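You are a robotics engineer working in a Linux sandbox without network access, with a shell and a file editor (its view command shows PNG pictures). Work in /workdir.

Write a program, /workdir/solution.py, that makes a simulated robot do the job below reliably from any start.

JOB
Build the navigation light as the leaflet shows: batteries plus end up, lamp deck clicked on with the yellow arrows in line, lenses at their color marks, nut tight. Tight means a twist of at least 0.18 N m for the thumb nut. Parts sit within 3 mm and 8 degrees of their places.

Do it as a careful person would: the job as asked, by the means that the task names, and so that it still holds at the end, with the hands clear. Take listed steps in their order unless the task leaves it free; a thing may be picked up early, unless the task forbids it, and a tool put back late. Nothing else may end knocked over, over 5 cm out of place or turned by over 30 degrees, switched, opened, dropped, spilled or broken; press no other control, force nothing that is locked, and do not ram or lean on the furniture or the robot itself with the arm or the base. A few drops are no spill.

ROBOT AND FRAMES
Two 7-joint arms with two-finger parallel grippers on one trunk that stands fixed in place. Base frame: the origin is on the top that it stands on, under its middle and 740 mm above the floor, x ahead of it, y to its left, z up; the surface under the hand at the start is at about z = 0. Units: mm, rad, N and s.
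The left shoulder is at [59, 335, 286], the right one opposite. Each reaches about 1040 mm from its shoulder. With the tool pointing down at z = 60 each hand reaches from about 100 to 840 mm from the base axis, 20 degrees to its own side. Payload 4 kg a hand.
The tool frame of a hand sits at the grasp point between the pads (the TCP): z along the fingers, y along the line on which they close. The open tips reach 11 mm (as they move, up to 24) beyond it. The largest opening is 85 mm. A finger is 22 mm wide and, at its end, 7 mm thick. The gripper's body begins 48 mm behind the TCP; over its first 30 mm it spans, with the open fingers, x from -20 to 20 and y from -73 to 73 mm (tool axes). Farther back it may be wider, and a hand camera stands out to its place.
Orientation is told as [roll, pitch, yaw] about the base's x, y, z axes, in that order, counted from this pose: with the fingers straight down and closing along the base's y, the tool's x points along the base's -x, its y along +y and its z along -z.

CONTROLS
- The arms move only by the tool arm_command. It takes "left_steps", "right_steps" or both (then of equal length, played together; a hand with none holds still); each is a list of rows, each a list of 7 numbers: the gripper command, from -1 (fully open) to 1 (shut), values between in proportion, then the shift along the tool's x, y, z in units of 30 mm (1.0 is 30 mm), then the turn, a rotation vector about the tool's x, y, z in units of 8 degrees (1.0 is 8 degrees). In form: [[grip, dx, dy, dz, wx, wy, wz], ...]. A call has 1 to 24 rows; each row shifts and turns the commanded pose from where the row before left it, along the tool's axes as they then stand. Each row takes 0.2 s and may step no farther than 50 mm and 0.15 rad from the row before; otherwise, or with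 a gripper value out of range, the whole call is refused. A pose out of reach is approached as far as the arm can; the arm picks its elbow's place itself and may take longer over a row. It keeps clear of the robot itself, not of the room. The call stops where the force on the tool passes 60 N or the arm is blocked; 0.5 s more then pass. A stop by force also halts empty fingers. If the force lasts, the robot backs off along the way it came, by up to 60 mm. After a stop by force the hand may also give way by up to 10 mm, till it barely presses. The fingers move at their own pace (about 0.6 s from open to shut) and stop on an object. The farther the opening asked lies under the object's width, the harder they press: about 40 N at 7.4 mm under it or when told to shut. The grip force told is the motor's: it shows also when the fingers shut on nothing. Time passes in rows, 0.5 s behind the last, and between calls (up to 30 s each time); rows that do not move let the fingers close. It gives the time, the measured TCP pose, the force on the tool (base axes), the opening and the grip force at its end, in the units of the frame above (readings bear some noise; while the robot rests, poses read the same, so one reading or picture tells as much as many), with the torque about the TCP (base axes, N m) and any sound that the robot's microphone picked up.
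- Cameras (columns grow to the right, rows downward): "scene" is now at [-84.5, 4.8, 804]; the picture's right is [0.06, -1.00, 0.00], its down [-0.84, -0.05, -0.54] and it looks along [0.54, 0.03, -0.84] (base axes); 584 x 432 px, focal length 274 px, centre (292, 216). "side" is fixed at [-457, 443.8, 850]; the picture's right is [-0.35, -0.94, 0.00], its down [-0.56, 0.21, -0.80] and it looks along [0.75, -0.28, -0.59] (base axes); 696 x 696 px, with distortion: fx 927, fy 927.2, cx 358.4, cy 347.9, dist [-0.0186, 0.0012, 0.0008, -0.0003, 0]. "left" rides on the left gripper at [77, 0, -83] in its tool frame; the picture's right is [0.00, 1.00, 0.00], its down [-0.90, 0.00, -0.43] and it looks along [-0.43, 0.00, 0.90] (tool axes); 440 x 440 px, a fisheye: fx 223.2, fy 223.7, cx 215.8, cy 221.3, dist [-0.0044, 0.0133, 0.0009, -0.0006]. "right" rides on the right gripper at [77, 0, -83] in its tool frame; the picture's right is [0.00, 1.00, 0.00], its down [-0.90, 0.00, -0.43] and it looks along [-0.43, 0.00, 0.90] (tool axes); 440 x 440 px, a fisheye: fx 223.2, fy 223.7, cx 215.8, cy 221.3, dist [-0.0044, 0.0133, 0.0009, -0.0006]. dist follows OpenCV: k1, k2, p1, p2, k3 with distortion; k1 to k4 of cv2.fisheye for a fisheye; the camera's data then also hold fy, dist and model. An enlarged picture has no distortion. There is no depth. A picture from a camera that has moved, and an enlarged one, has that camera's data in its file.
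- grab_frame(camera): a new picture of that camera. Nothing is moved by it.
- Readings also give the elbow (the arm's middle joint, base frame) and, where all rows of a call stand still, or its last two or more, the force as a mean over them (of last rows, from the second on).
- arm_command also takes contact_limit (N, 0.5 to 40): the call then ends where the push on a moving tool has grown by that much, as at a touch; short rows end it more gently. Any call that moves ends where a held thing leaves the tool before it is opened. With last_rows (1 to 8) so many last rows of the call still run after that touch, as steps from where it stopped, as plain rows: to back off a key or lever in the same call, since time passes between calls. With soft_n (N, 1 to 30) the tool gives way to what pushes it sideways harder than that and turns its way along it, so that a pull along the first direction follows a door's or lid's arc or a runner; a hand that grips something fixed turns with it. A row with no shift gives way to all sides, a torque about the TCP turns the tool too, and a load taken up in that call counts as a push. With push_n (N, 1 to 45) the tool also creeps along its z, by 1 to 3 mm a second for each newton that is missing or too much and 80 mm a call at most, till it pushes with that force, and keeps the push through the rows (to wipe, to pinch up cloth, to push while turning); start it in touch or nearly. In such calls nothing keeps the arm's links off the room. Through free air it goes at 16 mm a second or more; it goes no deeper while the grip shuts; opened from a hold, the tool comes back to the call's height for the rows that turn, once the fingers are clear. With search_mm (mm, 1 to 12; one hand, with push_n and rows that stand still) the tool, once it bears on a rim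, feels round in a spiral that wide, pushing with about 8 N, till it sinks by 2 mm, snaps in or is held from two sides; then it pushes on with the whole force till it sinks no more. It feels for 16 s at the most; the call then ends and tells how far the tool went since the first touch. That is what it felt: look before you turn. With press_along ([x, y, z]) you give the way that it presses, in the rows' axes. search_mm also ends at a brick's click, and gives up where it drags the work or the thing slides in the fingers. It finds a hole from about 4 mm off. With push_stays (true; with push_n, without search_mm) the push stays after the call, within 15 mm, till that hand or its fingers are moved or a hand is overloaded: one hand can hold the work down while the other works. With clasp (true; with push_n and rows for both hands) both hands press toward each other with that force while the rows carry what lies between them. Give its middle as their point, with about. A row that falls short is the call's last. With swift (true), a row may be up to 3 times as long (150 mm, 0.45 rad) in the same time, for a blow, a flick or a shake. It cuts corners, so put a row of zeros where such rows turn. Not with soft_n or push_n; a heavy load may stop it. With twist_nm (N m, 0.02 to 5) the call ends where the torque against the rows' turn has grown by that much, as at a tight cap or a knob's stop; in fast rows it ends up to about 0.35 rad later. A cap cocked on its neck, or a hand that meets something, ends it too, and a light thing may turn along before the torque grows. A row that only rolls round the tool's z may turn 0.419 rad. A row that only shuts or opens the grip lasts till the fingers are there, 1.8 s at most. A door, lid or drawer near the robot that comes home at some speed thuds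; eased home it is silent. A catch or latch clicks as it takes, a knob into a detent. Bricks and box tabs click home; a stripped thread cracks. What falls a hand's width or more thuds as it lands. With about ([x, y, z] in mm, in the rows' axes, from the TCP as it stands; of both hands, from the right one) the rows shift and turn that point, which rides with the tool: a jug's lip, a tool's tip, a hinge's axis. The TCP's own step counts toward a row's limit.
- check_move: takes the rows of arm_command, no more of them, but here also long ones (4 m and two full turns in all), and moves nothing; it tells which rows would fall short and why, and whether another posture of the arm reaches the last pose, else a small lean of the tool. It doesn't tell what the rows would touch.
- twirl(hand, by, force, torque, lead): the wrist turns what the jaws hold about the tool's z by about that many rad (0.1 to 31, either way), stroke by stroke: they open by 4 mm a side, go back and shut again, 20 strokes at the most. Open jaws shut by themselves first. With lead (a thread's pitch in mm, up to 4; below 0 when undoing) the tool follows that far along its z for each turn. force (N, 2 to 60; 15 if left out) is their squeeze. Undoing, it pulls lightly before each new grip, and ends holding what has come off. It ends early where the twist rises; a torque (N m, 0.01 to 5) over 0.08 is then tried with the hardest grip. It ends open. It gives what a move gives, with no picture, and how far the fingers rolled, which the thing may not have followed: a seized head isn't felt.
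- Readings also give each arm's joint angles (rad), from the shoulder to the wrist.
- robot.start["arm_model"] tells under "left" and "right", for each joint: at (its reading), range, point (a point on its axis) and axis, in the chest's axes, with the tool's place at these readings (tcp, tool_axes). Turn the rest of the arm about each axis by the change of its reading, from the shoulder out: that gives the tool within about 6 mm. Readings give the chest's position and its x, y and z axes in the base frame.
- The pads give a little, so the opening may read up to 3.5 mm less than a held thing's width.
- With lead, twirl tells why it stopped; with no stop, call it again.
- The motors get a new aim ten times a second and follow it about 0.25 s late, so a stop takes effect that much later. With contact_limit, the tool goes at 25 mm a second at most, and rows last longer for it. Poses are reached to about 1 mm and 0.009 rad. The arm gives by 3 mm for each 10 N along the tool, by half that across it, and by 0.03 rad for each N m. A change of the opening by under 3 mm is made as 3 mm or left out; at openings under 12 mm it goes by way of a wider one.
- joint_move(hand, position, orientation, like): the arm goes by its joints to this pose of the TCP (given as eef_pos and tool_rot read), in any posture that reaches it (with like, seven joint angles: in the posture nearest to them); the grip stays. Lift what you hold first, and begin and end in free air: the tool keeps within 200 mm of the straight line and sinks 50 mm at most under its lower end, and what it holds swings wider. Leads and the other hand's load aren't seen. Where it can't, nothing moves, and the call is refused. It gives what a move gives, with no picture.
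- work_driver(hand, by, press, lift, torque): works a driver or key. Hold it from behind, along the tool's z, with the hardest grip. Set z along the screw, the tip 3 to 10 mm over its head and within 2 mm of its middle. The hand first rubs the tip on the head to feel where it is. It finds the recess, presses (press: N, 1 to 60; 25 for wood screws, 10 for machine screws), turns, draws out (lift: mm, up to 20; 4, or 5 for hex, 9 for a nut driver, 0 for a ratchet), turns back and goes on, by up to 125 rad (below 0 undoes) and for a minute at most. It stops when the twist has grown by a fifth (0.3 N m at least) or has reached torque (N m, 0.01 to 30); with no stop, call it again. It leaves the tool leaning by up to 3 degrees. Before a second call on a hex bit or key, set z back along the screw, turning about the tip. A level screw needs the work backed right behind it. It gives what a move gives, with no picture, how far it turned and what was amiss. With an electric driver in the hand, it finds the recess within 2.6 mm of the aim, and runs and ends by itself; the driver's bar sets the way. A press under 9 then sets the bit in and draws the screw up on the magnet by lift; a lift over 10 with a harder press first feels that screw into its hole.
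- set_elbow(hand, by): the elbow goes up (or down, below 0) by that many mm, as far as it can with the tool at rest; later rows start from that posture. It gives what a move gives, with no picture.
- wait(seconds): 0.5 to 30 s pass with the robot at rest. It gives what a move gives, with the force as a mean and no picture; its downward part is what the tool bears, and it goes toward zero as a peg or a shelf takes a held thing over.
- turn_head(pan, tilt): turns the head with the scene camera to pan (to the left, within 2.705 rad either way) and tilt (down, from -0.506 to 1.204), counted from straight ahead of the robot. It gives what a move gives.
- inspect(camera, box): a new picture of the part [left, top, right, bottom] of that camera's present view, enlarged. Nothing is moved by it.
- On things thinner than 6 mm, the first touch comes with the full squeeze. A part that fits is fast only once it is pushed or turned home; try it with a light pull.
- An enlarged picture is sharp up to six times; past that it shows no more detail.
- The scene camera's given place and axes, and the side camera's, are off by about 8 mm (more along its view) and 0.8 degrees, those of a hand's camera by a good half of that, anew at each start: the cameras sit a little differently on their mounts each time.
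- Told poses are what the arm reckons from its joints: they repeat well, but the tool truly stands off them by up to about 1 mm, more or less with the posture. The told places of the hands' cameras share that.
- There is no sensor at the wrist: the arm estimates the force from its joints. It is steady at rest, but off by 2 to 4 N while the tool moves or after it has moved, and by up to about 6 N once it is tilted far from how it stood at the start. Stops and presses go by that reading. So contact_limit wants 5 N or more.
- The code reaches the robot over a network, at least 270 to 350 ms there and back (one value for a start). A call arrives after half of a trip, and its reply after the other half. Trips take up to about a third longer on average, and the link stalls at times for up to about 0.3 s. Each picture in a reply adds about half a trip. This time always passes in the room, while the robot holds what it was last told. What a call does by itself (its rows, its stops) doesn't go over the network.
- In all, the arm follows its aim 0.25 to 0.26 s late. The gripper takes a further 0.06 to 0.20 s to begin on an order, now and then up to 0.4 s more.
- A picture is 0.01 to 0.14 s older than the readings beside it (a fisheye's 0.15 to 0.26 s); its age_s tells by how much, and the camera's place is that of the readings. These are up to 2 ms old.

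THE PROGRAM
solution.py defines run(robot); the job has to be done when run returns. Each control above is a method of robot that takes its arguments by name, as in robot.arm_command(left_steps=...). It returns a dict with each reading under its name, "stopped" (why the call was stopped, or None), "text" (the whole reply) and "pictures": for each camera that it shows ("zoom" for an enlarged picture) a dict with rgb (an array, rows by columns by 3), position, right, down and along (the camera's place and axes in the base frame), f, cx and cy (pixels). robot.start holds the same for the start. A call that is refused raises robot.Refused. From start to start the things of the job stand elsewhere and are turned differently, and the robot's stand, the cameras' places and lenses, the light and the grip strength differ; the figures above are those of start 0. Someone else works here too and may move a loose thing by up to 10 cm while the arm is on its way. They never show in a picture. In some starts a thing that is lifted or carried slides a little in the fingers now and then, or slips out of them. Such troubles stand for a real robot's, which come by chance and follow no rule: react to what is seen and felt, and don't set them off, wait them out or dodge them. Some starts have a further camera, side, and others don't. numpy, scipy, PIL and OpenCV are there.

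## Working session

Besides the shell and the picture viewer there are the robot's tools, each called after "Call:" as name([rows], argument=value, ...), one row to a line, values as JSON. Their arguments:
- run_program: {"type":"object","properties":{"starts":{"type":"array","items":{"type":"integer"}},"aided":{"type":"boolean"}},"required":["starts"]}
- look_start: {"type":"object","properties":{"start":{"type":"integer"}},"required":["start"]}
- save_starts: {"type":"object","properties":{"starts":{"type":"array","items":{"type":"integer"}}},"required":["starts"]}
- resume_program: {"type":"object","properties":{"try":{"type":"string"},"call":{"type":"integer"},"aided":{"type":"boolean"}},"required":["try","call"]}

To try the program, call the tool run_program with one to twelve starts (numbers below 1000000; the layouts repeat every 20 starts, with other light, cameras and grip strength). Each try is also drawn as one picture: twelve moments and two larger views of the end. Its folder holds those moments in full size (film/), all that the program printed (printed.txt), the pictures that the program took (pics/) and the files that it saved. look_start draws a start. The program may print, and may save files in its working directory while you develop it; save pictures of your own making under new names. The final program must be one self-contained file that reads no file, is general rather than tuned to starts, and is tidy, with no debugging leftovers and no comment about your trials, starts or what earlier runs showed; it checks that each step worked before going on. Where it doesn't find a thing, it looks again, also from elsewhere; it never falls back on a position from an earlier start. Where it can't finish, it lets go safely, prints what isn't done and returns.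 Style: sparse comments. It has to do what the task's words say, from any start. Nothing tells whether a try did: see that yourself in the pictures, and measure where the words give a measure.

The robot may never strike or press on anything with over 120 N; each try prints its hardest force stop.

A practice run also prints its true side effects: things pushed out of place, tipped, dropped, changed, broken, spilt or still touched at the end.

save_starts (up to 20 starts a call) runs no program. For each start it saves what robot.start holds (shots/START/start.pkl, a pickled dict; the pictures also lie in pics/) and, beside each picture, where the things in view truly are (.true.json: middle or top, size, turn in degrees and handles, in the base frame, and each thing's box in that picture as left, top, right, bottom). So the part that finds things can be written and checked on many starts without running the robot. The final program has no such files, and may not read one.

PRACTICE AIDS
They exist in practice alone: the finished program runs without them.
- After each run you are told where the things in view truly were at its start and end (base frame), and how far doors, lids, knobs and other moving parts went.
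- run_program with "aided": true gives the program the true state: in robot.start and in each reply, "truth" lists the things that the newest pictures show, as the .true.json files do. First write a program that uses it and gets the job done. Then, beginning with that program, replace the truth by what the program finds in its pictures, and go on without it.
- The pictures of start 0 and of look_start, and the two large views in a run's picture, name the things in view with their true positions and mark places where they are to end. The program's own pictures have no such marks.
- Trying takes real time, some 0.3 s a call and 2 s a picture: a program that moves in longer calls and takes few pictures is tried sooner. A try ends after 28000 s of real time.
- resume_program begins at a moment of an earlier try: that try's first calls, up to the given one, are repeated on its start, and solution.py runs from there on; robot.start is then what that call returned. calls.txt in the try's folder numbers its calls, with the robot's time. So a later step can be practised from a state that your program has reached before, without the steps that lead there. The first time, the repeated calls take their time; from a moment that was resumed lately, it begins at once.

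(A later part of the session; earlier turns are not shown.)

Call:
run_program(starts=[123,126,127,128,114,125], aided=false)

```text
start 123: the program ran to its end; ended at 868 s after 289 calls; force stops 0; side effects: none; picture: runs/045_start123/film.png
truly, at the start (base frame, mm): light base middle [147.0, 126.0, 22.0], turned 9.0 degrees; battery middle [235.0, 95.0, 25.0], turned -178.0 degrees; battery middle [257.0, 195.0, 25.0], turned 89.0 degrees; battery middle [226.0, 261.0, 25.0], turned 170.0 degrees; battery middle [233.0, 145.0, 25.0], turned -115.0 degrees; seal ring middle [197.0, 399.0, 4.0], turned -7.0 degrees; lamp ring middle [59.0, -144.0, 10.0], turned -42.0 degrees; lens segment middle [356.0, 47.0, 18.0], turned -166.0 degrees; lens segment middle [307.0, 2.0, 18.0], turned -159.0 degrees; lens segment middle [479.0, 305.0, 18.0], turned -46.0 degrees; lid middle [267.0, -257.0, 8.0], turned 149.0 degrees; lamp deck middle [169.0, -98.0, 32.0], turned 5.0 degrees; thumb nut middle [353.0, -110.0, 8.0], turned 14.0 degrees; navigation light leaflet middle [567.0, 7.0, 133.0], turned -89.0 degrees; cell block middle [320.0, 218.0, 9.0], turned -90.0 degrees
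truly, at the end (base frame, mm): light base middle [147.0, 126.0, 22.0], turned 9.0 degrees; battery middle [269.0, -133.0, 25.0], turned -63.0 degrees; battery middle [366.0, -34.0, 25.0], turned -170.0 degrees; battery middle [226.0, 261.0, 25.0], turned 170.0 degrees; battery middle [58.0, -18.0, 7.0], turned -165.0 degrees; seal ring middle [197.0, 399.0, 4.0], turned -7.0 degrees; lamp ring middle [59.0, -144.0, 10.0], turned -42.0 degrees; lens segment middle [356.0, 47.0, 18.0], turned -166.0 degrees; lens segment middle [322.0, -7.0, 6.0], turned 9.0 degrees; lens segment middle [479.0, 305.0, 18.0], turned -46.0 degrees; lid middle [267.0, -257.0, 8.0], turned 149.0 degrees; lamp deck middle [169.0, -98.0, 32.0], turned 5.0 degrees; thumb nut middle [353.0, -110.0, 8.0], turned 14.0 degrees
Not built in: battery, battery, battery, battery, seal ring, lamp deck, lamp ring, white lens, green lens, red lens, lid, thumb nut. Why: no hand reaches the battery.

start 126: the program ran to its end; ended at 1401 s after 643 calls; force stops 0; side effects: none; picture: runs/045_start126/film.png
truly, at the start (base frame, mm): light base middle [337.0, -116.0, 22.0], turned 80.0 degrees; battery middle [492.0, -126.0, 25.0], turned -110.0 degrees; battery middle [492.0, 173.0, 25.0], turned -9.0 degrees; battery middle [315.0, 155.0, 25.0], turned -99.0 degrees; battery middle [318.0, -237.0, 25.0], turned -126.0 degrees; seal ring middle [243.0, 76.0, 4.0], turned 8.0 degrees; lamp ring middle [141.0, -248.0, 10.0], turned -175.0 degrees; lens segment middle [227.0, 243.0, 18.0], turned 62.0 degrees; lens segment middle [465.0, 38.0, 18.0], turned -80.0 degrees; lens segment middle [96.0, 249.0, 18.0], turned -54.0 degrees; lid middle [415.0, -348.0, 8.0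], turned -177.0 degrees; lamp deck middle [144.0, -160.0, 32.0], turned 158.0 degrees; thumb nut middle [232.0, -382.0, 8.0], turned 70.0 degrees; cell block middle [370.0, 118.0, 9.0], turned -90.0 degrees; navigation light leaflet middle [625.0, -91.0, 133.0], turned -89.0 degrees
truly, at the end (base frame, mm): light base middle [337.0, -116.0, 22.0], turned 80.0 degrees; battery middle [330.0, -105.0, 43.0], turned -43.0 degrees; battery middle [326.0, -123.0, 43.0], turned 33.0 degrees; battery middle [349.0, -107.0, 43.0], turned 9.0 degrees; battery middle [346.0, -127.0, 43.0], turned -138.0 degrees; seal ring middle [338.0, -116.0, 28.0], turned 26.0 degrees; lamp ring middle [338.0, -116.0, 90.0], turned 174.0 degrees; lens segment middle [227.0, 243.0, 18.0], turned 62.0 degrees; lens segment middle [465.0, 38.0, 18.0], turned -80.0 degrees; lens segment middle [506.0, -66.0, 8.0], turned -179.0 degrees; lid middle [415.0, -348.0, 8.0], turned -177.0 degrees; lamp deck middle [337.0, -116.0, 84.0], turned 82.0 degrees; thumb nut middle [232.0, -382.0, 8.0], turned 70.0 degrees
Not built in: white lens, green lens, red lens, lid, thumb nut. Why: the white lens is nowhere to be seen.

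start 127: the program ran to its end; ended at 4699 s after 2538 calls; force stops 0; side effects: none; picture: runs/045_start127/film.png
truly, at the start (base frame, mm): light base middle [317.0, 42.0, 22.0], turned 87.0 degrees; battery middle [364.0, 434.0, 25.0], turned -17.0 degrees; battery middle [434.0, 20.0, 25.0], turned 26.0 degrees; battery middle [483.0, 344.0, 25.0], turned 12.0 degrees; battery middle [194.0, 89.0, 25.0], turned 107.0 degrees; seal ring middle [222.0, 216.0, 4.0], turned -58.0 degrees; lamp ring middle [276.0, -334.0, 10.0], turned 146.0 degrees; lens segment middle [221.0, 29.0, 18.0], turned 52.0 degrees; lens segment middle [455.0, 134.0, 18.0], turned 59.0 degrees; lens segment middle [93.0, 110.0, 18.0], turned 160.0 degrees; lid middle [297.0, -88.0, 8.0], turned 33.0 degrees; lamp deck middle [147.0, -67.0, 32.0], turned -45.0 degrees; thumb nut middle [374.0, -196.0, 8.0], turned -86.0 degrees; navigation light leaflet middle [601.0, 26.0, 133.0], turned -90.0 degrees; cell block middle [370.0, 218.0, 9.0], turned -90.0 degrees
truly, at the end (base frame, mm): light base middle [317.0, 42.0, 22.0], turned 87.0 degrees; battery middle [307.0, 33.0, 43.0], turned -95.0 degrees; battery middle [308.0, 52.0, 43.0], turned -89.0 degrees; battery middle [328.0, 51.0, 43.0], turned 95.0 degrees; battery middle [327.0, 31.0, 43.0], turned 119.0 degrees; seal ring middle [318.0, 42.0, 28.0], turned -59.0 degrees; lamp ring middle [276.0, -334.0, 10.0], turned 146.0 degrees; lens segment middle [221.0, 29.0, 18.0], turned 52.0 degrees; lens segment middle [455.0, 134.0, 18.0], turned 59.0 degrees; lens segment middle [93.0, 110.0, 18.0], turned 160.0 degrees; lid middle [297.0, -88.0, 8.0], turned 33.0 degrees; lamp deck middle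 [212.0, 180.0, 26.0], turned 99.0 degrees; thumb nut middle [374.0, -196.0, 8.0], turned -86.0 degrees
Not built in: lamp deck, lamp ring, white lens, green lens, red lens, lid, thumb nut. Why: the lamp deck does not keep its place.

start 128: the program ran to its end; ended at 1892 s after 797 calls; force stops 0; side effects: none; picture: runs/045_start128/film.png
truly, at the start (base frame, mm): light base middle [340.0, -183.0, 22.0], turned 167.0 degrees; battery middle [458.0, -71.0, 25.0], turned -92.0 degrees; battery middle [311.0, 160.0, 25.0], turned 106.0 degrees; battery middle [374.0, -80.0, 25.0], turned 18.0 degrees; battery middle [249.0, -11.0, 25.0], turned -105.0 degrees; seal ring middle [186.0, 234.0, 4.0], turned -7.0 degrees; lamp ring middle [430.0, -237.0, 10.0], turned -178.0 degrees; lens segment middle [212.0, -67.0, 18.0], turned 85.0 degrees; lens segment middle [147.0, -8.0, 18.0], turned -107.0 degrees; lens segment middle [292.0, 69.0, 18.0], turned 14.0 degrees; lid middle [433.0, -309.0, 8.0], turned -89.0 degrees; lamp deck middle [184.0, -185.0, 32.0], turned 164.0 degrees; thumb nut middle [307.0, -368.0, 8.0], turned 140.0 degrees; cell block middle [370.0, 68.0, 9.0], turned -90.0 degrees; navigation light leaflet middle [624.0, -24.0, 133.0], turned -91.0 degrees
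truly, at the end (base frame, mm): light base middle [341.0, -182.0, 22.0], turned 157.0 degrees; battery middle [346.0, -195.0, 43.0], turned -41.0 degrees; battery middle [329.0, -187.0, 43.0], turned -31.0 degrees; battery middle [354.0, -177.0, 43.0], turned 143.0 degrees; battery middle [335.0, -170.0, 43.0], turned 148.0 degrees; seal ring middle [342.0, -182.0, 28.0], turned -113.0 degrees; lamp ring middle [341.0, -182.0, 90.0], turned 178.0 degrees; lens segment middle [352.0, -200.0, 92.0], turned -57.0 degrees; lens segment middle [320.0, -186.0, 92.0], turned -169.0 degrees; lens segment middle [349.0, -164.0, 92.0], turned 66.0 degrees; lid middle [340.0, -182.0, 116.0], turned -64.0 degrees; lamp deck middle [341.0, -182.0, 84.0], turned 157.0 degrees; thumb nut middle [341.0, -182.0, 132.0], turned 63.0 degrees

start 114: the program ran to its end; ended at 635 s after 363 calls; force stops 0; side effects: none; picture: runs/045_start114/film.png
truly, at the start (base frame, mm): light base middle [216.0, 106.0, 22.0], turned 6.0 degrees; battery middle [419.0, 378.0, 25.0], turned 84.0 degrees; battery middle [165.0, 8.0, 25.0], turned -118.0 degrees; battery middle [296.0, 82.0, 25.0], turned -90.0 degrees; battery middle [190.0, 272.0, 25.0], turned 87.0 degrees; seal ring middle [128.0, 238.0, 4.0], turned -171.0 degrees; lamp ring middle [463.0, -104.0, 10.0], turned -176.0 degrees; lens segment middle [196.0, 498.0, 18.0], turned 161.0 degrees; lens segment middle [291.0, 385.0, 18.0], turned 136.0 degrees; lens segment middle [388.0, 175.0, 18.0], turned -23.0 degrees; lid middle [47.0, -133.0, 8.0], turned 171.0 degrees; lamp deck middle [323.0, -44.0, 32.0], turned 102.0 degrees; thumb nut middle [206.0, -135.0, 8.0], turned 127.0 degrees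; navigation light leaflet middle [551.0, 140.0, 133.0], turned -93.0 degrees; cell block middle [320.0, 268.0, 9.0], turned -90.0 degrees
truly, at the end (base frame, mm): light base middle [216.0, 106.0, 22.0], turned 6.0 degrees; battery middle [419.0, 378.0, 25.0], turned 84.0 degrees; battery middle [207.0, 96.0, 43.0], turned -107.0 degrees; battery middle [225.0, 117.0, 43.0], turned 4.0 degrees; battery middle [225.0, -30.0, 7.0], turned 114.0 degrees; seal ring middle [128.0, 238.0, 4.0], turned -171.0 degrees; lamp ring middle [463.0, -104.0, 10.0], turned -176.0 degrees; lens segment middle [196.0, 498.0, 18.0], turned 161.0 degrees; lens segment middle [291.0, 385.0, 18.0], turned 136.0 degrees; lens segment middle [388.0, 175.0, 18.0], turned -23.0 degrees; lid middle [47.0, -133.0, 8.0], turned 171.0 degrees; lamp deck middle [330.0, -110.0, 32.0], turned -85.0 degrees; thumb nut middle [206.0, -135.0, 8.0], turned 127.0 degrees
Not built in: battery, battery, seal ring, lamp deck, lamp ring, white lens, green lens, red lens, lid, thumb nut. Why: joint_move was refused: it found no way there; nothing moved.

start 125: the program ran to its end; ended at 1433 s after 585 calls; force stops 0; side effects: none; picture: runs/045_start125/film.png
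truly, at the start (base frame, mm): light base middle [211.0, -100.0, 22.0], turned 93.0 degrees; battery middle [205.0, 169.0, 25.0], turned 127.0 degrees; battery middle [276.0, 223.0, 25.0], turned -7.0 degrees; battery middle [118.0, 120.0, 25.0], turned -132.0 degrees; battery middle [330.0, -3.0, 25.0], turned -17.0 degrees; seal ring middle [54.0, -154.0, 4.0], turned 176.0 degrees; lamp ring middle [312.0, -381.0, 10.0], turned 69.0 degrees; lens segment middle [110.0, 50.0, 18.0], turned -61.0 degrees; lens segment middle [307.0, -159.0, 18.0], turned 64.0 degrees; lens segment middle [193.0, 2.0, 18.0], turned 85.0 degrees; lid middle [203.0, -370.0, 8.0], turned 157.0 degrees; lamp deck middle [182.0, -206.0, 32.0], turned 164.0 degrees; thumb nut middle [225.0, -491.0, 8.0], turned -144.0 degrees; navigation light leaflet middle [470.0, -178.0, 133.0], turned -88.0 degrees; cell block middle [270.0, 68.0, 9.0], turned -90.0 degrees
truly, at the end (base frame, mm): light base middle [211.0, -100.0, 22.0], turned 93.0 degrees; battery middle [201.0, -109.0, 43.0], turned -62.0 degrees; battery middle [201.0, -91.0, 43.0], turned -130.0 degrees; battery middle [221.0, -89.0, 43.0], turned -172.0 degrees; battery middle [221.0, -109.0, 43.0], turned 171.0 degrees; seal ring middle [210.0, -99.0, 28.0], turned -165.0 degrees; lamp ring middle [312.0, -381.0, 10.0], turned 69.0 degrees; lens segment middle [110.0, 50.0, 18.0], turned -61.0 degrees; lens segment middle [307.0, -159.0, 18.0], turned 64.0 degrees; lens segment middle [195.0, 40.0, 8.0], turned -13.0 degrees; lid middle [203.0, -370.0, 8.0], turned 157.0 degrees; lamp deck middle [403.0, 75.0, 26.0], turned 91.0 degrees; thumb nut middle [225.0, -491.0, 8.0], turned -144.0 degrees
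Not built in: lamp deck, lamp ring, white lens, green lens, red lens, lid, thumb nut. Why: the lamp deck is nowhere to be seen.
```

```bash
cd /workdir; for r in 123 114; do echo "=== $r"; grep -v '^  #\|^   seen\|^   cal\|   grip ' runs/045_start$r/log.txt | cut -c1-190 | tail -n +12 | head -90; done
```

```text
=== 123
search battery [176.13 111.85  96.41]
pick battery left False cost 2.06 tool (234.0 15.0 23.2|y-142.3 t0.0) goal (243.3 -147.5 6.9|y30.0 t90.0)
   measure battery 0.77 (251.0 -7.9 6.9|y-47.7 t90.0) was (249.3 -4.7 6.9|y124.0 t90.0) 
SETBACK the fingers met something over the battery
pick battery right True cost 1.25 tool (236.7 93.8 59.0|y-20.0 t0.0) goal (156.7 117.9 18.0|y-35.7 t0.0)
   measure battery 0.79 (234.7 94.4 0.0|y0.0 t0.0) was (231.1 95.9 -0.0|y0.0 t0.0) 
DROP battery [235.42  94.56  96.71] 95.24876047043021
SETBACK the battery slipped (test)
search battery [235.42  94.56  96.71]
   measure battery 0.99 (379.3 8.4 6.9|y54.8 t90.0) was (379.1 8.5 6.9|y53.9 t90.0) 
pick battery left False cost 4.94 tool (349.7 -35.5 23.5|y-123.9 t45.0) goal (265.0 -135.0 0.0|y0.0 t0.0)
   measure battery 0.53 (377.4 8.7 6.9|y-124.0 t90.0) was (379.3 8.4 6.9|y54.8 t90.0) 
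pick battery right True cost 1.32 tool (257.4 191.9 59.0|y160.0 t0.0) goal (153.5 137.1 18.0|y54.3 t0.0)
   measure battery 0.88 (256.9 194.9 -0.0|y-0.0 t0.0) was (251.8 194.0 -0.0|y-0.0 t0.0) 
DROP battery [193.4  139.72  97.42] 49.86381997667655
SETBACK the battery slipped (test)
search battery [193.4  139.72  97.42]
   measure battery 0.93 (227.0 149.5 6.9|y-159.2 t90.0) was (226.8 149.2 6.9|y25.3 t90.0) 
pick battery left False cost 5.01 tool (261.0 163.0 24.9|y-158.3 t45.0) goal (370.0 -30.0 0.0|y0.0 t0.0)
   measure battery 0.22 (223.6 148.9 6.9|y21.2 t90.0) was (227.0 149.5 6.9|y-159.2 t90.0) 
search battery [250.22 158.7    6.94]
   measure battery 0.87 (225.2 150.3 6.9|y27.6 t90.0) was (225.1 149.8 6.9|y-169.6 t90.0) 
pick battery left False cost 5.19 tool (274.5 169.6 23.5|y-158.6 t45.0) goal (370.0 -30.0 0.0|y0.0 t0.0)
   measure battery 0.22 (223.1 148.9 6.9|y21.8 t90.0) was (225.2 150.3 6.9|y27.6 t90.0) 
pick battery left False cost 2.06 tool (240.3 15.4 22.2|y-142.8 t20.0) goal (220.0 5.0 6.9|y90.0 t90.0)
   measure battery 0.00 (250.3 -8.6 6.9|y-55.5 t90.0) was (251.0 -7.9 6.9|y-52.9 t90.0) 
search battery [235.91  12.01   6.94]
   measure battery 0.75 (60.3 -42.4 6.9|y-84.3 t90.0) was (61.1 -42.3 6.9|y-90.7 t90.0) 
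   locate battery 0.72 (62.5 -42.2 8.1|y-76.5 t91.8) was (60.3 -42.4 6.9|y-84.3 t90.0)
SETBACK no hand reaches the battery
search battery [ 54.56 -18.03   6.94]
   measure battery 0.90 (62.1 -41.4 6.9|y96.2 t90.0) was (63.0 -41.5 6.9|y-73.8 t90.0) 
   locate battery 0.71 (62.5 -41.9 8.5|y-156.7 t93.4) was (62.1 -41.4 6.9|y96.2 t90.0)
SETBACK no hand reaches the battery
search battery [ 55.78 -17.24   6.94]
   measure battery 0.93 (62.1 -41.7 6.9|y-74.7 t90.0) was (62.8 -41.7 6.9|y-74.4 t90.0) 
   locate battery 0.72 (62.8 -41.9 8.8|y10.8 t93.2) was (62.1 -41.7 6.9|y-74.7 t90.0)
SETBACK no hand reaches the battery
search battery [ 55.7  -17.49   6.94]
   measure battery 0.92 (62.0 -41.5 6.9|y-71.2 t90.0) was (62.5 -41.6 6.9|y-67.7 t90.0) 
   locate battery 0.73 (63.1 -42.0 10.7|y-146.5 t97.3) was (62.0 -41.5 6.9|y-71.2 t90.0)
SETBACK no hand reaches the battery
search battery [ 55.64 -17.35   6.94]
   measure battery 0.89 (62.0 -41.7 6.9|y-74.0 t90.0) was (62.7 -41.8 6.9|y-66.3 t90.0) 
   locate battery 0.72 (62.6 -42.0 8.0|y-75.3 t92.4) was (62.0 -41.7 6.9|y-74.0 t90.0)
SETBACK no hand reaches the battery
search battery [ 55.67 -17.53   6.94]
   measure battery 0.91 (62.3 -41.7 6.9|y-72.9 t90.0) was (62.8 -41.9 6.9|y-66.9 t90.0) 
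   locate battery 0.73 (62.6 -42.0 8.2|y11.3 t92.4) was (62.3 -41.7 6.9|y-72.9 t90.0)
SETBACK no hand reaches the battery
search battery [ 55.89 -17.53   6.94]
   measure battery 0.91 (62.3 -41.6 6.9|y-92.1 t90.0) was (63.2 -42.0 6.9|y-88.0 t90.0) 
   locate battery 0.74 (62.7 -42.2 8.3|y16.1 t92.9) was (62.3 -41.6 6.9|y-92.1 t90.0)
SETBACK no hand reaches the battery
search battery [ 55.9  -17.41   6.94]
   measure battery 0.90 (61.8 -41.5 6.9|y-79.8 t90.0) was (62.8 -41.8 6.9|y-80.5 t90.0) 
   locate battery 0.71 (62.5 -42.1 8.0|y-75.9 t91.4) was (61.8 -41.5 6.9|y-79.8 t90.0)
SETBACK no hand reaches the battery
search battery [ 55.46 -17.35   6.94]
   measure battery 0.91 (62.1 -41.5 6.9|y-71.4 t90.0) was (62.4 -41.5 6.9|y-67.9 t90.0) 
   locate battery 0.71 (62.7 -41.8 8.7|y-75.3 t92.9) was (62.1 -41.5 6.9|y-71.4 t90.0)
SETBACK no hand reaches the battery
search battery [ 55.69 -17.36   6.94]
   measure battery 0.90 (62.2 -41.5 6.9|y119.2 t90.0) was (63.2 -41.8 6.9|y-81.1 t90.0) 
   locate battery 0.75 (62.7 -42.1 8.5|y164.8 t92.9) was (62.2 -41.5 6.9|y119.2 t90.0)
SETBACK no hand reaches the battery
search battery [ 55.83 -17.33   6.94]
   measure battery 0.92 (62.1 -41.7 6.9|y-75.5 t90.0) was (62.9 -41.7 6.9|y-74.2 t90.0) 
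   locate battery 0.72 (62.8 -42.1 8.7|y15.4 t92.4) was (62.1 -41.7 6.9|y-75.5 t90.0)
SETBACK no hand reaches the battery
search battery [ 55.77 -17.5    6.94]
   measure battery 0.90 (61.7 -41.7 6.9|y-73.3 t90.0) was (62.4 -41.8 6.9|y-66.7 t90.0) 
   locate battery 0.71 (62.7 -42.0 8.6|y11.6 t92.3) was (61.7 -41.7 6.9|y-73.3 t90.0)
SETBACK no hand reaches the battery
GAVE UP no hand reaches the battery
END 868.1 958 214
=== 114
DROP battery [185.21  49.56  96.8 ] 66.04476439039635
SETBACK the battery slipped (test)
search battery [185.21  49.56  96.8 ]
pick battery left False cost 2.60 tool (283.1 -18.8 23.5|y-139.4 t45.0) goal (310.0 15.0 0.0|y0.0 t0.0)
   measure battery 0.20 (243.3 -54.5 6.9|y48.9 t90.0) was (242.9 -53.2 6.9|y-149.2 t90.0) 
search battery [261.9  -36.97   6.94]
   measure battery 0.82 (245.3 -53.1 6.9|y41.8 t90.0) was (245.4 -53.5 6.9|y-132.4 t90.0) 
pick battery left False cost 2.56 tool (284.8 -17.9 23.5|y-138.3 t45.0) goal (310.0 15.0 0.0|y0.0 t0.0)
   measure battery 0.21 (243.2 -54.8 6.9|y41.9 t90.0) was (245.3 -53.1 6.9|y41.8 t90.0) 
pick battery left True cost 0.47 tool (160.3 5.2 59.0|y-140.0 t0.0) goal (208.2 96.9 18.0|y-130.2 t0.0)
   measure battery 0.88 (166.2 8.5 0.0|y0.0 t0.0) was (164.8 9.1 0.0|y0.0 t0.0) 
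   measure base 0.90 (217.2 107.1 -0.0|y95.7 t0.0) was (217.1 107.4 -0.0|y94.8 t0.0) 
   battery height -0.2 off [0.19 0.13]
   battery height -0.2 off [0.18 0.05]
   measure base 0.96 (216.9 107.1 -0.0|y95.9 t0.0) was (217.2 107.1 -0.0|y95.7 t0.0) 
   confirm battery q0.82 (-0.8 -0.0 0.3|y-0.0 t0.2) 
STATE 144 1
pick battery left True cost 0.51 tool (313.0 20.2 59.0|y-120.0 t0.0) goal (225.6 117.8 18.0|y50.9 t0.0)
   measure battery 0.80 (310.0 17.0 -0.0|y-140.0 t0.0) was (310.0 15.0 0.0|y-140.0 t0.0) 
   measure base 0.86 (217.4 107.2 -0.0|y95.9 t0.0) was (216.9 107.1 -0.0|y95.9 t0.0) 
   battery height 0.9 off [ 0.25 -0.01]
   battery height 0.8 off [ 0.37 -0.19]
   measure base 0.81 (217.3 107.2 -0.0|y95.9 t0.0) was (217.4 107.2 -0.0|y95.9 t0.0) 
   confirm battery q0.83 (0.7 -0.3 0.5|y0.0 t0.5) 
STATE 168 2
pick battery right True cost 1.30 tool (199.8 275.8 59.0|y-160.0 t0.0) goal (206.6 115.9 18.0|y140.9 t0.0)
   measure battery 1.00 (189.8 271.5 -0.0|y0.0 t0.0) was (194.2 273.8 -0.0|y-0.0 t0.0) 
DROP battery [219.88 203.63 114.33] 96.43218372962919
SETBACK the battery slipped (test)
search battery [219.88 203.63 114.33]
   measure battery 0.95 (197.8 175.9 6.9|y28.5 t90.0) was (197.9 176.0 6.9|y-143.7 t90.0) 
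pick battery right False cost 1.84 tool (176.1 163.5 23.2|y-60.3 t0.0) goal (331.7 27.5 6.9|y-150.0 t90.0)
   measure battery 0.96 (198.0 176.2 6.9|y29.6 t90.0) was (197.8 175.9 6.9|y28.5 t90.0) 
pick battery left False cost 3.50 tool (285.8 1.0 23.5|y-150.0 t45.0) goal (310.0 15.0 0.0|y0.0 t0.0)
   measure battery 0.45 (334.2 27.6 6.9|y-59.7 t90.0) was (331.7 27.5 6.9|y-60.0 t90.0) 
search battery [310.    15.     6.94]
   measure battery 0.91 (334.3 27.1 6.9|y29.4 t90.0) was (334.3 27.2 6.9|y-140.9 t90.0) 
pick battery left False cost 2.78 tool (288.5 0.5 23.5|y-149.9 t45.0) goal (310.0 15.0 0.0|y0.0 t0.0)
   measure battery 0.46 (334.4 27.6 6.9|y-149.2 t90.0) was (334.3 27.1 6.9|y29.4 t90.0) 
SETBACK the fingers missed the battery
pick battery left False cost 5.66 tool (288.7 0.8 23.5|y-149.7 t45.0) goal (310.0 15.0 0.0|y0.0 t0.0)
   measure battery 0.01 (355.6 53.5 6.9|y28.6 t90.0) was (334.4 27.6 6.9|y30.3 t90.0) 
search battery [312.86  14.95   6.94]
   measure battery 0.79 (249.1 -20.2 6.9|y23.2 t90.0) was (249.7 -20.3 6.9|y21.1 t90.0) 
pick battery left False cost 4.96 tool (200.6 -41.4 23.5|y-156.4 t45.0) goal (310.0 15.0 0.0|y0.0 t0.0)
REFUSED joint_move it found no way there; nothing moved
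REFUSED joint_move it found no way there; nothing moved
REFUSED joint_move it found no way there; nothing moved
REFUSED joint_move it found no way there; nothing moved
REFUSED joint_move it found no way there; nothing moved
REFUSED joint_move it found no way there; nothing moved
SETBACK joint_move was refused: it found no way there; nothing moved
pick battery left False cost 4.84 tool (200.6 -41.4 23.5|y-156.4 t45.0) goal (310.0 15.0 0.0|y0.0 t0.0)
REFUSED joint_move it found no way there; nothing moved
REFUSED joint_move it found no way there; nothing moved
REFUSED joint_move it found no way there; nothing moved
REFUSED joint_move it found no way there; nothing moved
REFUSED joint_move it found no way there; nothing moved
SETBACK joint_move was refused: it found no way there; nothing moved
pick battery left False cost 4.88 tool (200.6 -41.4 23.5|y-156.4 t45.0) goal (310.0 15.0 0.0|y0.0 t0.0)
REFUSED joint_move it found no way there; nothing moved
REFUSED joint_move it found no way there; nothing moved
REFUSED joint_move it found no way there; nothing moved
REFUSED joint_move it found no way there; nothing moved
REFUSED joint_move it found no way there; nothing moved
SETBACK joint_move was refused: it found no way there; nothing moved
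pick battery left False cost 4.85 tool (200.6 -41.4 23.5|y-156.4 t45.0) goal (310.0 15.0 0.0|y0.0 t0.0)
REFUSED joint_move it found no way there; nothing moved
REFUSED joint_move it found no way there; nothing moved
REFUSED joint_move it found no way there; nothing moved
REFUSED joint_move it found no way there; nothing moved
REFUSED joint_move it found no way there; nothing moved
SETBACK joint_move was refused: it found no way there; nothing moved
pick battery left False cost 4.87 tool (200.6 -41.4 23.5|y-156.4 t45.0) goal (310.0 15.0 0.0|y0.0 t0.0)
REFUSED joint_move it found no way there; nothing moved
REFUSED joint_move it found no way there; nothing moved
REFUSED joint_move it found no way there; nothing moved
REFUSED joint_move it found no way there; nothing moved
REFUSED joint_move it found no way there; nothing moved
SETBACK joint_move was refused: it found no way there; nothing moved
pick battery left False cost 4.86 tool (200.6 -41.4 23.5|y-156.4 t45.0) goal (310.0 15.0 0.0|y0.0 t0.0)
REFUSED joint_move it found no way there; nothing moved
REFUSED joint_move it found no way there; nothing moved
REFUSED joint_move it found no way there; nothing moved
REFUSED joint_move it found no way there; nothing moved
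REFUSED joint_move it found no way there; nothing moved
SETBACK joint_move was refused: it found no way there; nothing moved
pick battery left False cost 4.89 tool (200.6 -41.4 23.5|y23.6 t45.0) goal (310.0 15.0 0.0|y0.0 t0.0)
REFUSED joint_move it found no way there; nothing moved
REFUSED joint_move it found no way there; nothing moved
```

```bash
cd /workdir; ls -la --time-style=full-iso runs/045_start*/film.png runs/045_start*/solution.py | cut -c30-; grep END runs/045_*/log.txt; for r in 126 125; do echo "=== $r"; n=$(grep -n DROP runs/045_start$r/log.txt | tail -1 | cut -d: -f1); tail -n +$n runs/045_start$r/log.txt | grep -v '^  #\|^   cal\|   grip ' | cut -c1-150 | head -48; done
```

```text
051 1970-01-01 00:00:00.000000000 +0000 runs/045_start114/film.png
709 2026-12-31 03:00:08.116094766 +0000 runs/045_start114/solution.py
791 1970-01-01 00:00:00.000000000 +0000 runs/045_start123/film.png
709 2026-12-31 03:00:44.799176803 +0000 runs/045_start123/solution.py
183 1970-01-01 00:00:00.000000000 +0000 runs/045_start125/film.png
709 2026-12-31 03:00:14.259580450 +0000 runs/045_start125/solution.py
155 1970-01-01 00:00:00.000000000 +0000 runs/045_start126/film.png
709 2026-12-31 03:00:08.140458833 +0000 runs/045_start126/solution.py
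852 1970-01-01 00:00:00.000000000 +0000 runs/045_start127/film.png
709 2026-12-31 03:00:42.172226024 +0000 runs/045_start127/solution.py
456 1970-01-01 00:00:00.000000000 +0000 runs/045_start128/film.png
709 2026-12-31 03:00:16.063833660 +0000 runs/045_start128/solution.py
runs/045_start114/log.txt:END 634.9 733 214
runs/045_start123/log.txt:END 868.1 958 214
runs/045_start125/log.txt:END 1432.5 1663 213
runs/045_start126/log.txt:END 1400.6 1587 214
runs/045_start127/log.txt:END 4679.2 5258 214
runs/045_start128/log.txt:END 1891.5 2468 214
=== 126
DROP white lens [337.94 -33.9  176.69] 81.70669921729159
SETBACK the white lens slipped (test)
search white lens [337.94 -33.9  176.69]
   seen green lens 0.92 (453.9 56.5 -0.0|y-81.7 t0.0) was (453.8 56.5 -0.0|y-81.7 t0.0)
   seen red lens 0.92 (218.8 214.0 -0.0|y63.2 t0.0) was (218.8 214.0 -0.0|y61.9 t0.0)
   seen thumb nut 0.87 (234.5 -373.6 -0.0|y-0.0 t0.0) was (234.7 -373.7 -0.0|y-0.0 t0.0)
   seen cell block 0.77 (367.7 114.5 -0.0|y-89.9 t0.0) was (367.7 114.5 -0.0|y-89.9 t0.0)
   seen lid 0.74 (412.7 -340.1 -0.0|y-0.0 t0.0) was (412.6 -340.2 -0.0|y-0.0 t0.0)
   seen base 0.68 (337.2 -115.2 -0.0|y165.3 t0.0) was (336.6 -115.6 -0.0|y172.4 t0.0)
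   measure base 0.83 (336.5 -115.5 -0.0|y169.5 t0.0) was (337.2 -115.2 -0.0|y165.3 t0.0) 
   measure base 0.95 (336.7 -115.3 -0.0|y173.2 t0.0) was (336.5 -115.5 -0.0|y169.5 t0.0) 
   measure base 0.93 (336.1 -115.6 -0.0|y169.7 t0.0) was (336.7 -115.3 -0.0|y173.2 t0.0) 
   locate white lens 0.36 (344.1 -113.4 -0.4|y31.8 t34.9) was None
SETBACK the white lens is nowhere to be seen
search white lens [337.94 -33.9  176.69]
   seen red lens 0.93 (218.9 214.0 -0.0|y62.9 t0.0) was (218.8 214.0 -0.0|y63.2 t0.0)
   seen green lens 0.92 (453.8 56.5 -0.0|y-81.5 t0.0) was (453.9 56.5 -0.0|y-81.7 t0.0)
   seen thumb nut 0.86 (234.8 -373.6 -0.0|y-0.0 t0.0) was (234.5 -373.6 -0.0|y-0.0 t0.0)
   seen cell block 0.76 (367.7 114.5 -0.0|y-89.9 t0.0) was (367.7 114.5 -0.0|y-89.9 t0.0)
   seen lid 0.74 (412.6 -340.3 -0.0|y-0.0 t0.0) was (412.7 -340.1 -0.0|y-0.0 t0.0)
   seen base 0.69 (337.2 -115.1 -0.0|y166.6 t0.0) was (336.1 -115.6 -0.0|y169.7 t0.0)
   measure base 0.88 (336.7 -116.0 -0.0|y169.5 t0.0) was (337.2 -115.1 -0.0|y166.6 t0.0) 
   measure base 0.95 (336.4 -115.3 -0.0|y173.3 t0.0) was (336.7 -116.0 -0.0|y169.5 t0.0) 
   measure base 0.93 (336.2 -115.6 -0.0|y169.9 t0.0) was (336.4 -115.3 -0.0|y173.3 t0.0) 
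   locate white lens 0.36 (389.2 -101.3 4.0|y-149.3 t47.3) was None
SETBACK the white lens is nowhere to be seen
GAVE UP the white lens is nowhere to be seen
END 1400.6 1587 214
=== 125
DROP lamp deck [326.21  78.33 142.2 ] 210.08693010040778
SETBACK the lamp deck slipped (test)
search lamp deck [326.21  78.33 142.2 ]
   seen green lens 1.03 (298.5 -175.3 -0.0|y64.8 t0.0) was (298.5 -175.3 -0.0|y64.8 t0.0)
   seen cell block 0.92 (269.4 69.4 -0.0|y89.7 t0.0) was (268.9 68.6 -0.0|y89.6 t0.0)
   seen lid 0.88 (206.7 -365.2 -0.0|y-0.0 t0.0) was (206.5 -364.9 -0.0|y-0.0 t0.0)
   seen base 0.79 (212.2 -97.9 -0.0|y-177.4 t0.0) was (212.3 -98.2 -0.0|y-177.7 t0.0)
   seen thumb nut 0.78 (228.6 -484.3 -0.0|y-0.0 t0.0) was (228.5 -484.3 -0.0|y-0.0 t0.0)
   seen red lens 0.66 (100.9 66.8 -0.0|y-60.7 t0.0) was (100.9 66.8 -0.0|y-60.7 t0.0)
   seen lamp ring 0.61 (313.2 -375.2 -0.0|y-0.0 t0.0) was (313.2 -375.3 -0.0|y-0.0 t0.0)
   measure base 0.78 (210.6 -99.5 -0.0|y-177.2 t0.0) was (212.2 -97.9 -0.0|y-177.4 t0.0) 
   measure base 0.79 (211.1 -99.2 -0.0|y-178.1 t0.0) was (210.6 -99.5 -0.0|y-177.2 t0.0) 
   measure base 0.75 (210.8 -99.0 -0.0|y-178.7 t0.0) was (211.1 -99.2 -0.0|y-178.1 t0.0) 
   locate lamp deck 0.12 (203.0 -98.4 32.8|y174.2 t7.8) was None
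SETBACK the lamp deck is nowhere to be seen
search lamp deck [326.21  78.33 142.2 ]
   seen green lens 1.04 (298.5 -175.3 -0.0|y64.8 t0.0) was (298.5 -175.3 -0.0|y64.8 t0.0)
   seen cell block 0.92 (269.4 69.4 -0.0|y89.7 t0.0) was (269.4 69.4 -0.0|y89.7 t0.0)
   seen lid 0.89 (206.7 -365.2 -0.0|y-0.0 t0.0) was (206.7 -365.2 -0.0|y-0.0 t0.0)
   seen base 0.79 (212.2 -97.9 -0.0|y-177.4 t0.0) was (210.8 -99.0 -0.0|y-178.7 t0.0)
   seen thumb nut 0.73 (228.6 -484.3 -0.0|y-0.0 t0.0) was (228.6 -484.3 -0.0|y-0.0 t0.0)
   seen red lens 0.66 (100.9 66.8 -0.0|y-60.6 t0.0) was (100.9 66.8 -0.0|y-60.7 t0.0)
   seen lamp ring 0.61 (313.2 -375.2 -0.0|y-0.0 t0.0) was (313.2 -375.2 -0.0|y-0.0 t0.0)
   seen lamp deck 0.49 (359.1 75.4 30.4|y-0.6 t88.5) was None
pick lamp deck right False cost 7.04 tool (379.3 79.8 43.5|y-0.6 t20.1) goal (370.0 154.0 30.4|y30.0 t88.5)
   measure lamp deck 0.26 (347.1 67.2 30.4|y6.1 t88.5) was (359.1 75.4 30.4|y-0.6 t88.5) 
search lamp deck [411.12  74.9   31.75]
   seen green lens 1.03 (298.5 -175.3 -0.0|y64.8 t0.0) was (298.5 -175.3 -0.0|y64.8 t0.0)
   seen cell block 0.92 (269.4 69.4 -0.0|y89.7 t0.0) was (269.4 69.4 -0.0|y89.7 t0.0)
   seen lid 0.89 (206.7 -365.1 -0.0|y-0.0 t0.0) was (206.7 -365.2 -0.0|y-0.0 t0.0)
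   seen base 0.79 (212.2 -97.9 -0.0|y-177.4 t0.0) was (212.2 -97.9 -0.0|y-177.4 t0.0)
   seen thumb nut 0.71 (228.6 -484.3 -0.0|y-0.0 t0.0) was (228.6 -484.3 -0.0|y-0.0 t0.0)
   seen red lens 0.66 (100.9 66.8 -0.0|y-60.7 t0.0) was (100.9 66.8 -0.0|y-60.6 t0.0)
   seen lamp ring 0.62 (313.2 -375.2 -0.0|y-0.0 t0.0) was (313.2 -375.2 -0.0|y-0.0 t0.0)
   measure base 0.75 (211.0 -99.5 -0.0|y-177.1 t0.0) was (212.2 -97.9 -0.0|y-177.4 t0.0) 
   measure base 0.80 (210.7 -99.4 -0.0|y-177.7 t0.0) was (211.0 -99.5 -0.0|y-177.1 t0.0) 
   measure base 0.75 (211.1 -99.0 -0.0|y-178.4 t0.0) was (210.7 -99.4 -0.0|y-177.7 t0.0) 
   locate lamp deck 0.53 (208.8 -115.5 -37.9|y109.6 t3.9) was None
SETBACK the lamp deck is nowhere to be seen
GAVE UP the lamp deck is nowhere to be seen
END 1432.5 1663 213
```

```bash
cd /workdir; r=127; n=$(grep -n DROP runs/045_start$r/log.txt | tail -1 | cut -d: -f1); tail -n +$n runs/045_start$r/log.txt | grep -v '^  #\|^   cal\|   grip ' | grep -v 'seen [^l]\|seen lid\|seen lamp ring' | cut -c1-150 | head -40; echo; grep -n -B8 -A3 REFUSED runs/045_start114/log.txt | cut -c1-200 | head -40; sed -n 12,40p runs/045_start123/log.txt | cut -c1-200
```

```text
DROP lamp deck [320.01 105.05 141.3 ] 62.593034853540544
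SETBACK the lamp deck slipped (test)
search lamp deck [320.01 105.05 141.3 ]
   seen lamp deck 0.87 (127.5 250.4 30.4|y65.5 t88.5) was None
pick lamp deck right False cost 7.21 tool (140.0 266.9 43.5|y-114.5 t20.1) goal (265.0 169.0 30.4|y150.0 t88.5)
   measure lamp deck 0.56 (125.6 251.3 30.4|y66.2 t88.5) was (127.5 250.4 30.4|y65.5 t88.5) 
SETBACK the fingers missed the lamp deck
NUDGE lamp deck right cost -1.52 (157.3 221.0 28.4|y-90.0 t22.9) to (157.3 271.0 28.4|y-90.0 t22.9)
search lamp deck [146.55 343.86  31.75]
   seen lamp deck 0.72 (135.1 285.3 30.4|y77.0 t88.5) was None
   measure lamp deck 0.83 (135.1 285.2 30.4|y77.4 t88.5) was (135.1 285.3 30.4|y77.0 t88.5) 
NUDGE lamp deck right cost -0.92 (199.0 373.2 28.4|y-135.0 t22.9) to (163.6 337.9 28.4|y-135.0 t22.9)
search lamp deck [114.65 304.1   31.75]
   seen lamp deck 0.51 (182.5 333.0 30.4|y-81.6 t88.5) was None
   measure lamp deck 0.56 (183.3 332.9 30.4|y-81.9 t88.5) was (182.5 333.0 30.4|y-81.6 t88.5) 
pick lamp deck right False cost 2.15 tool (187.7 302.9 30.8|y-52.3 t60.5) goal (220.0 195.0 0.0|y0.0 t0.0)
   measure lamp deck 0.51 (183.4 333.7 30.4|y-80.8 t88.5) was (183.3 332.9 30.4|y-81.9 t88.5) 
pick lamp deck right True cost 0.45 tool (220.0 195.0 74.8|y19.9 t0.0) goal (319.0 41.5 32.0|y176.4 t0.0)
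   measure lamp deck 0.43 (256.0 205.6 30.4|y-150.3 t88.5) was (220.0 195.0 0.0|y-140.1 t0.0) 
search lamp deck [220. 195.  52.]
   seen lamp deck 0.47 (258.1 224.0 30.4|y-136.2 t88.5) was None
   measure lamp deck 0.41 (255.6 220.0 30.4|y-137.3 t88.5) was (258.1 224.0 30.4|y-136.2 t88.5) 
pick lamp deck right False cost 2.74 tool (237.9 204.6 37.4|y43.8 t34.5) goal (220.0 195.0 0.0|y0.0 t0.0)
   measure lamp deck 0.33 (262.0 217.8 30.4|y-143.1 t88.5) was (258.1 224.0 30.4|y-136.2 t88.5) 
search lamp deck [220.58 188.03  31.75]
   seen lamp deck 0.49 (264.7 212.7 30.4|y-146.8 t88.5) was None
pick lamp deck right False cost 2.70 tool (241.3 197.4 37.4|y33.2 t34.5) goal (220.0 195.0 0.0|y0.0 t0.0)
   measure lamp deck 0.33 (263.4 214.7 30.4|y-146.6 t88.5) was (264.7 212.7 30.4|y-146.8 t88.5) 
search lamp deck [221.21 184.22  31.75]
   seen lamp deck 0.50 (264.6 212.7 30.4|y-146.7 t88.5) was None
pick lamp deck right False cost 2.70 tool (241.2 197.3 37.4|y33.3 t34.5) goal (220.0 195.0 0.0|y0.0 t0.0)
   measure lamp deck 0.34 (263.4 214.6 30.4|y-146.4 t88.5) was (264.6 212.7 30.4|y-146.7 t88.5) 
search lamp deck [221.17 184.2   31.75]
   seen lamp deck 0.48 (257.5 224.7 30.4|y-135.2 t88.5) was None
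   measure lamp deck 0.40 (256.7 224.4 30.4|y-134.9 t88.5) was (257.5 224.7 30.4|y-135.2 t88.5) 
pick lamp deck right False cost 2.74 tool (237.6 205.0 37.4|y44.8 t34.5) goal (220.0 195.0 0.0|y0.0 t0.0)
   measure lamp deck 0.34 (262.3 217.9 30.4|y-143.3 t88.5) was (257.5 224.7 30.4|y-135.2 t88.5) 
search lamp deck [220.61 188.09  31.75]
   seen lamp deck 0.49 (264.7 212.6 30.4|y-146.8 t88.5) was None
pick lamp deck right False cost 2.70 tool (241.3 197.3 37.4|y33.2 t34.5) goal (220.0 195.0 0.0|y0.0 t0.0)

231-pick battery left False cost 5.66 tool (288.7 0.8 23.5|y-149.7 t45.0) goal (310.0 15.0 0.0|y0.0 t0.0)
232-  #217 [474.4] arm_c l  p[237.3, -28.9, 83.2] r[-0.001, 0.787, -2.613] F[1.6, 2.1, 1.5] Tz-0.41 w32.0/0.0  
233-   measure battery 0.01 (355.6 53.5 6.9|y28.6 t90.0) was (334.4 27.6 6.9|y30.3 t90.0) 
234-search battery [312.86  14.95   6.94]
235-  #219 [478.2] joint l  p[313.4, 60.0, 250.7] r[0.002, -0.004, -1.571] F[0.1, 0.6, -0.2] Tz-0.01 w32.0/0.1  
236-   seen battery 0.52 (249.7 -20.3 6.9|y21.1 t90.0) was None
237-   measure battery 0.79 (249.1 -20.2 6.9|y23.2 t90.0) was (249.7 -20.3 6.9|y21.1 t90.0) 
238-pick battery left False cost 4.96 tool (200.6 -41.4 23.5|y-156.4 t45.0) goal (310.0 15.0 0.0|y0.0 t0.0)
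239:REFUSED joint_move it found no way there; nothing moved
240-  #222 [482.5] joint l  p[242.0, -2.6, 159.8] r[0.009, 0.414, -2.11] F[1.9, 0.4, 2.3] Tz0.04 w32.0/0.1  
241:REFUSED joint_move it found no way there; nothing moved
242-  #223 [484.5] joint l  p[198.6, -34.1, 181.3] r[0.008, 0.611, -2.407] F[2.8, 2.2, -0.3] Tz-0.23 w32.0/0.0  
243:REFUSED joint_move it found no way there; nothing moved
244-  #224 [486.6] joint l  p[174.2, 17.8, 133.3] r[0.013, 0.707, -2.56] F[0.8, -0.7, 1.5] Tz-0.19 w32.0/0.0  
245:REFUSED joint_move it found no way there; nothing moved
246-  #225 [488.9] joint l  p[216.6, -65.9, 223.5] r[0.0, 0.782, -2.723] F[0.4, 1.2, 0.3] Tz-0.53 w32.0/0.0  
247:REFUSED joint_move it found no way there; nothing moved
248-  #226 [491.1] joint l  p[180.7, -143.1, 152.9] r[-0.001, 0.785, -2.731] F[1.7, 2.2, 1.9] Tz-0.47 w32.0/0.1  
249:REFUSED joint_move it found no way there; nothing moved
250-SETBACK joint_move was refused: it found no way there; nothing moved
251-pick battery left False cost 4.84 tool (200.6 -41.4 23.5|y-156.4 t45.0) goal (310.0 15.0 0.0|y0.0 t0.0)
252:REFUSED joint_move it found no way there; nothing moved
253-  #227 [493.6] joint l  p[180.5, -72.8, 212.7] r[0.002, 0.78, -2.731] F[1.0, 1.3, 0.6] Tz-0.2 w32.0/0.0  
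254:REFUSED joint_move it found no way there; nothing moved
255-  #228 [495.7] joint l  p[180.4, -2.6, 213.1] r[0.002, 0.782, -2.731] F[0.8, 0.5, 1.8] Tz-0.21 w32.0/0.1  
256:REFUSED joint_move it found no way there; nothing moved
257-  #229 [497.7] joint l  p[251.1, -2.9, 273.9] r[0.0, 0.78, -2.73] F[0.4, 2.2, 0.2] Tz-0.49 w32.0/0.0  
258:REFUSED joint_move it found no way there; nothing moved
259-  #230 [499.9] joint l  p[180.4, -3.3, 334.3] r[0.002, 0.782, -2.73] F[2.5, 2.0, 0.5] Tz-0.36 w32.0/0.1  
260:REFUSED joint_move it found no way there; nothing moved
261-SETBACK joint_move was refused: it found no way there; nothing moved
262-pick battery left False cost 4.88 tool (200.6 -41.4 23.5|y-156.4 t45.0) goal (310.0 15.0 0.0|y0.0 t0.0)
263:REFUSED joint_move it found no way there; nothing moved
264-  #231 [502.6] joint l  p[215.8, -65.4, 223.2] r[0.0, 0.784, -2.731] F[1.7, 1.2, 1.0] Tz-0.31 w32.0/0.0  
265:REFUSED joint_move it found no way there; nothing moved
266-  #232 [504.7] joint l  p[180.4, -2.3, 152.3] r[0.0, 0.784, -2.731] F[1.7, 0.0, 1.4] Tz-0.31 w32.0/0.0  
267:REFUSED joint_move it found no way there; nothing moved
268-  #233 [507.5] joint l  p[145.4, -136.1, 143.5] r[0.002, 0.79, -2.73] F[1.3, 1.8, 1.5] Tz-0.4 w32.0/0.0  
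269:REFUSED joint_move it found no way there; nothing moved
270-  #234 [509.4] joint l  p[145.6, -103.6, 252.0] r[0.005, 0.787, -2.73] F[2.2, 0.6, 1.0] Tz-0.21 w32.0/0.0  
   seen battery 0.89 (252.2 187.5 -0.0|y0.0 t0.0) was None
   seen lid 0.87 (264.6 -254.9 -0.0|y-0.0 t0.0) was None
   seen cell block 0.86 (314.1 211.5 -0.0|y90.4 t0.0) was None
   seen base 0.71 (145.6 118.7 -0.0|y99.3 t0.0) was None
   seen lamp deck 0.70 (169.7 -48.2 30.4|y-93.3 t88.5) was None
   seen white lens 0.70 (454.5 307.7 -0.0|y-47.1 t0.0) was None
   seen lamp ring 0.65 (60.0 -144.8 -0.0|y-0.0 t0.0) was None
   seen seal ring 0.48 (192.8 385.6 -0.0|y-0.0 t0.0) was None
  #24 [39.6] joint l  p[178.1, 156.7, 212.7] r[0.004, 0.0, 0.875] F[0.0, -0.9, 2.7] Tz0.19 w85.2/0.0  
   cal [(0.85, '(144.0 125.3 0.0|y98.6 t0.0)')]
  #26 [43.0] joint l  p[169.2, 131.2, 87.9] r[0.347, -0.002, 1.396] F[0.3, -1.3, 2.2] Tz0.23 w85.2/0.1  
   cal [(0.69, '(146.2 125.8 0.0|y98.8 t0.0)')]
  #28 [48.5] joint l  p[121.5, 164.4, 102.0] r[0.0, -0.345, 2.096] F[-1.0, -1.3, 0.9] Tz-0.05 w85.2/0.0  
   cal [(0.66, '(146.9 124.0 0.0|y98.5 t0.0)')]
  #30 [57.8] joint l  p[140.5, 106.0, 132.5] r[0.003, 0.004, -1.745] F[0.9, 0.1, 1.0] Tz0.12 w85.2/0.0  
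   cal [(0.76, '(145.8 126.2 0.0|y98.7 t0.0)')]
  #32 [60.5] joint l  p[121.4, -3.0, 172.6] r[0.003, 0.005, -1.747] F[-0.4, 0.6, -0.5] Tz-0.03 w85.2/0.0  
   cal [(0.67, '(145.6 127.0 0.0|y99.4 t0.0)')]
calibrated left q0.72 (145.4 125.4 -0.0|y98.7 t0.0) [((0.14), (0.71)), ((0.36), (0.73)), ((0.17), (0.72)), ((0.06), (0.76)), ((0.23), (0.7))] [ 1.34 -0.36  3.59] [ 0.63 -9.87  1.45]
   measure base 0.90 (145.5 125.7 -0.0|y98.6 t0.0) was (145.4 125.4 -0.0|y98.7 t0.0) 
  #35 [67.1] joint l  p[510.9, 329.3, 643.6] r[0.738, -0.304, -1.26] F[0.4, 1.5, -0.5] Tz-0.12 w85.2/0.0  
survey offset [array([-0.48,  6.49])]
  #37 [72.0] joint r  p[190.5, 104.6, 212.2] r[-0.002, 0.0, -0.435] F[-0.4, 1.5, 0.1] Tz-0.04 w85.2/0.0  
   cal [(0.73, '(142.5 126.5 0.0|y98.0 t0.0)')]
  #39 [76.4] joint r  p[151.1, 131.7, 91.7] r[0.0, 0.0, 0.524] F[-0.1, 1.1, 1.3] Tz0.05 w85.2/0.0  
   cal [(0.51, '(144.1 122.4 0.0|y33.8 t0.0)')]
  #41 [87.1] joint r  p[89.1, 81.4, 82.5] r[-0.002, 0.0, -2.438] F[0.0, 0.5, 0.3] Tz0.01 w85.2/0.0  
   cal [(0.52, '(151.4 128.9 0.0|y97.5 t0.0)')]
  #43 [89.6] joint r  p[125.0, 116.5, 132.6] r[-0.002, 0.0, -2.618] F[-1.2, -0.1, -0.4] Tz-0.01 w85.2/0.0  
```

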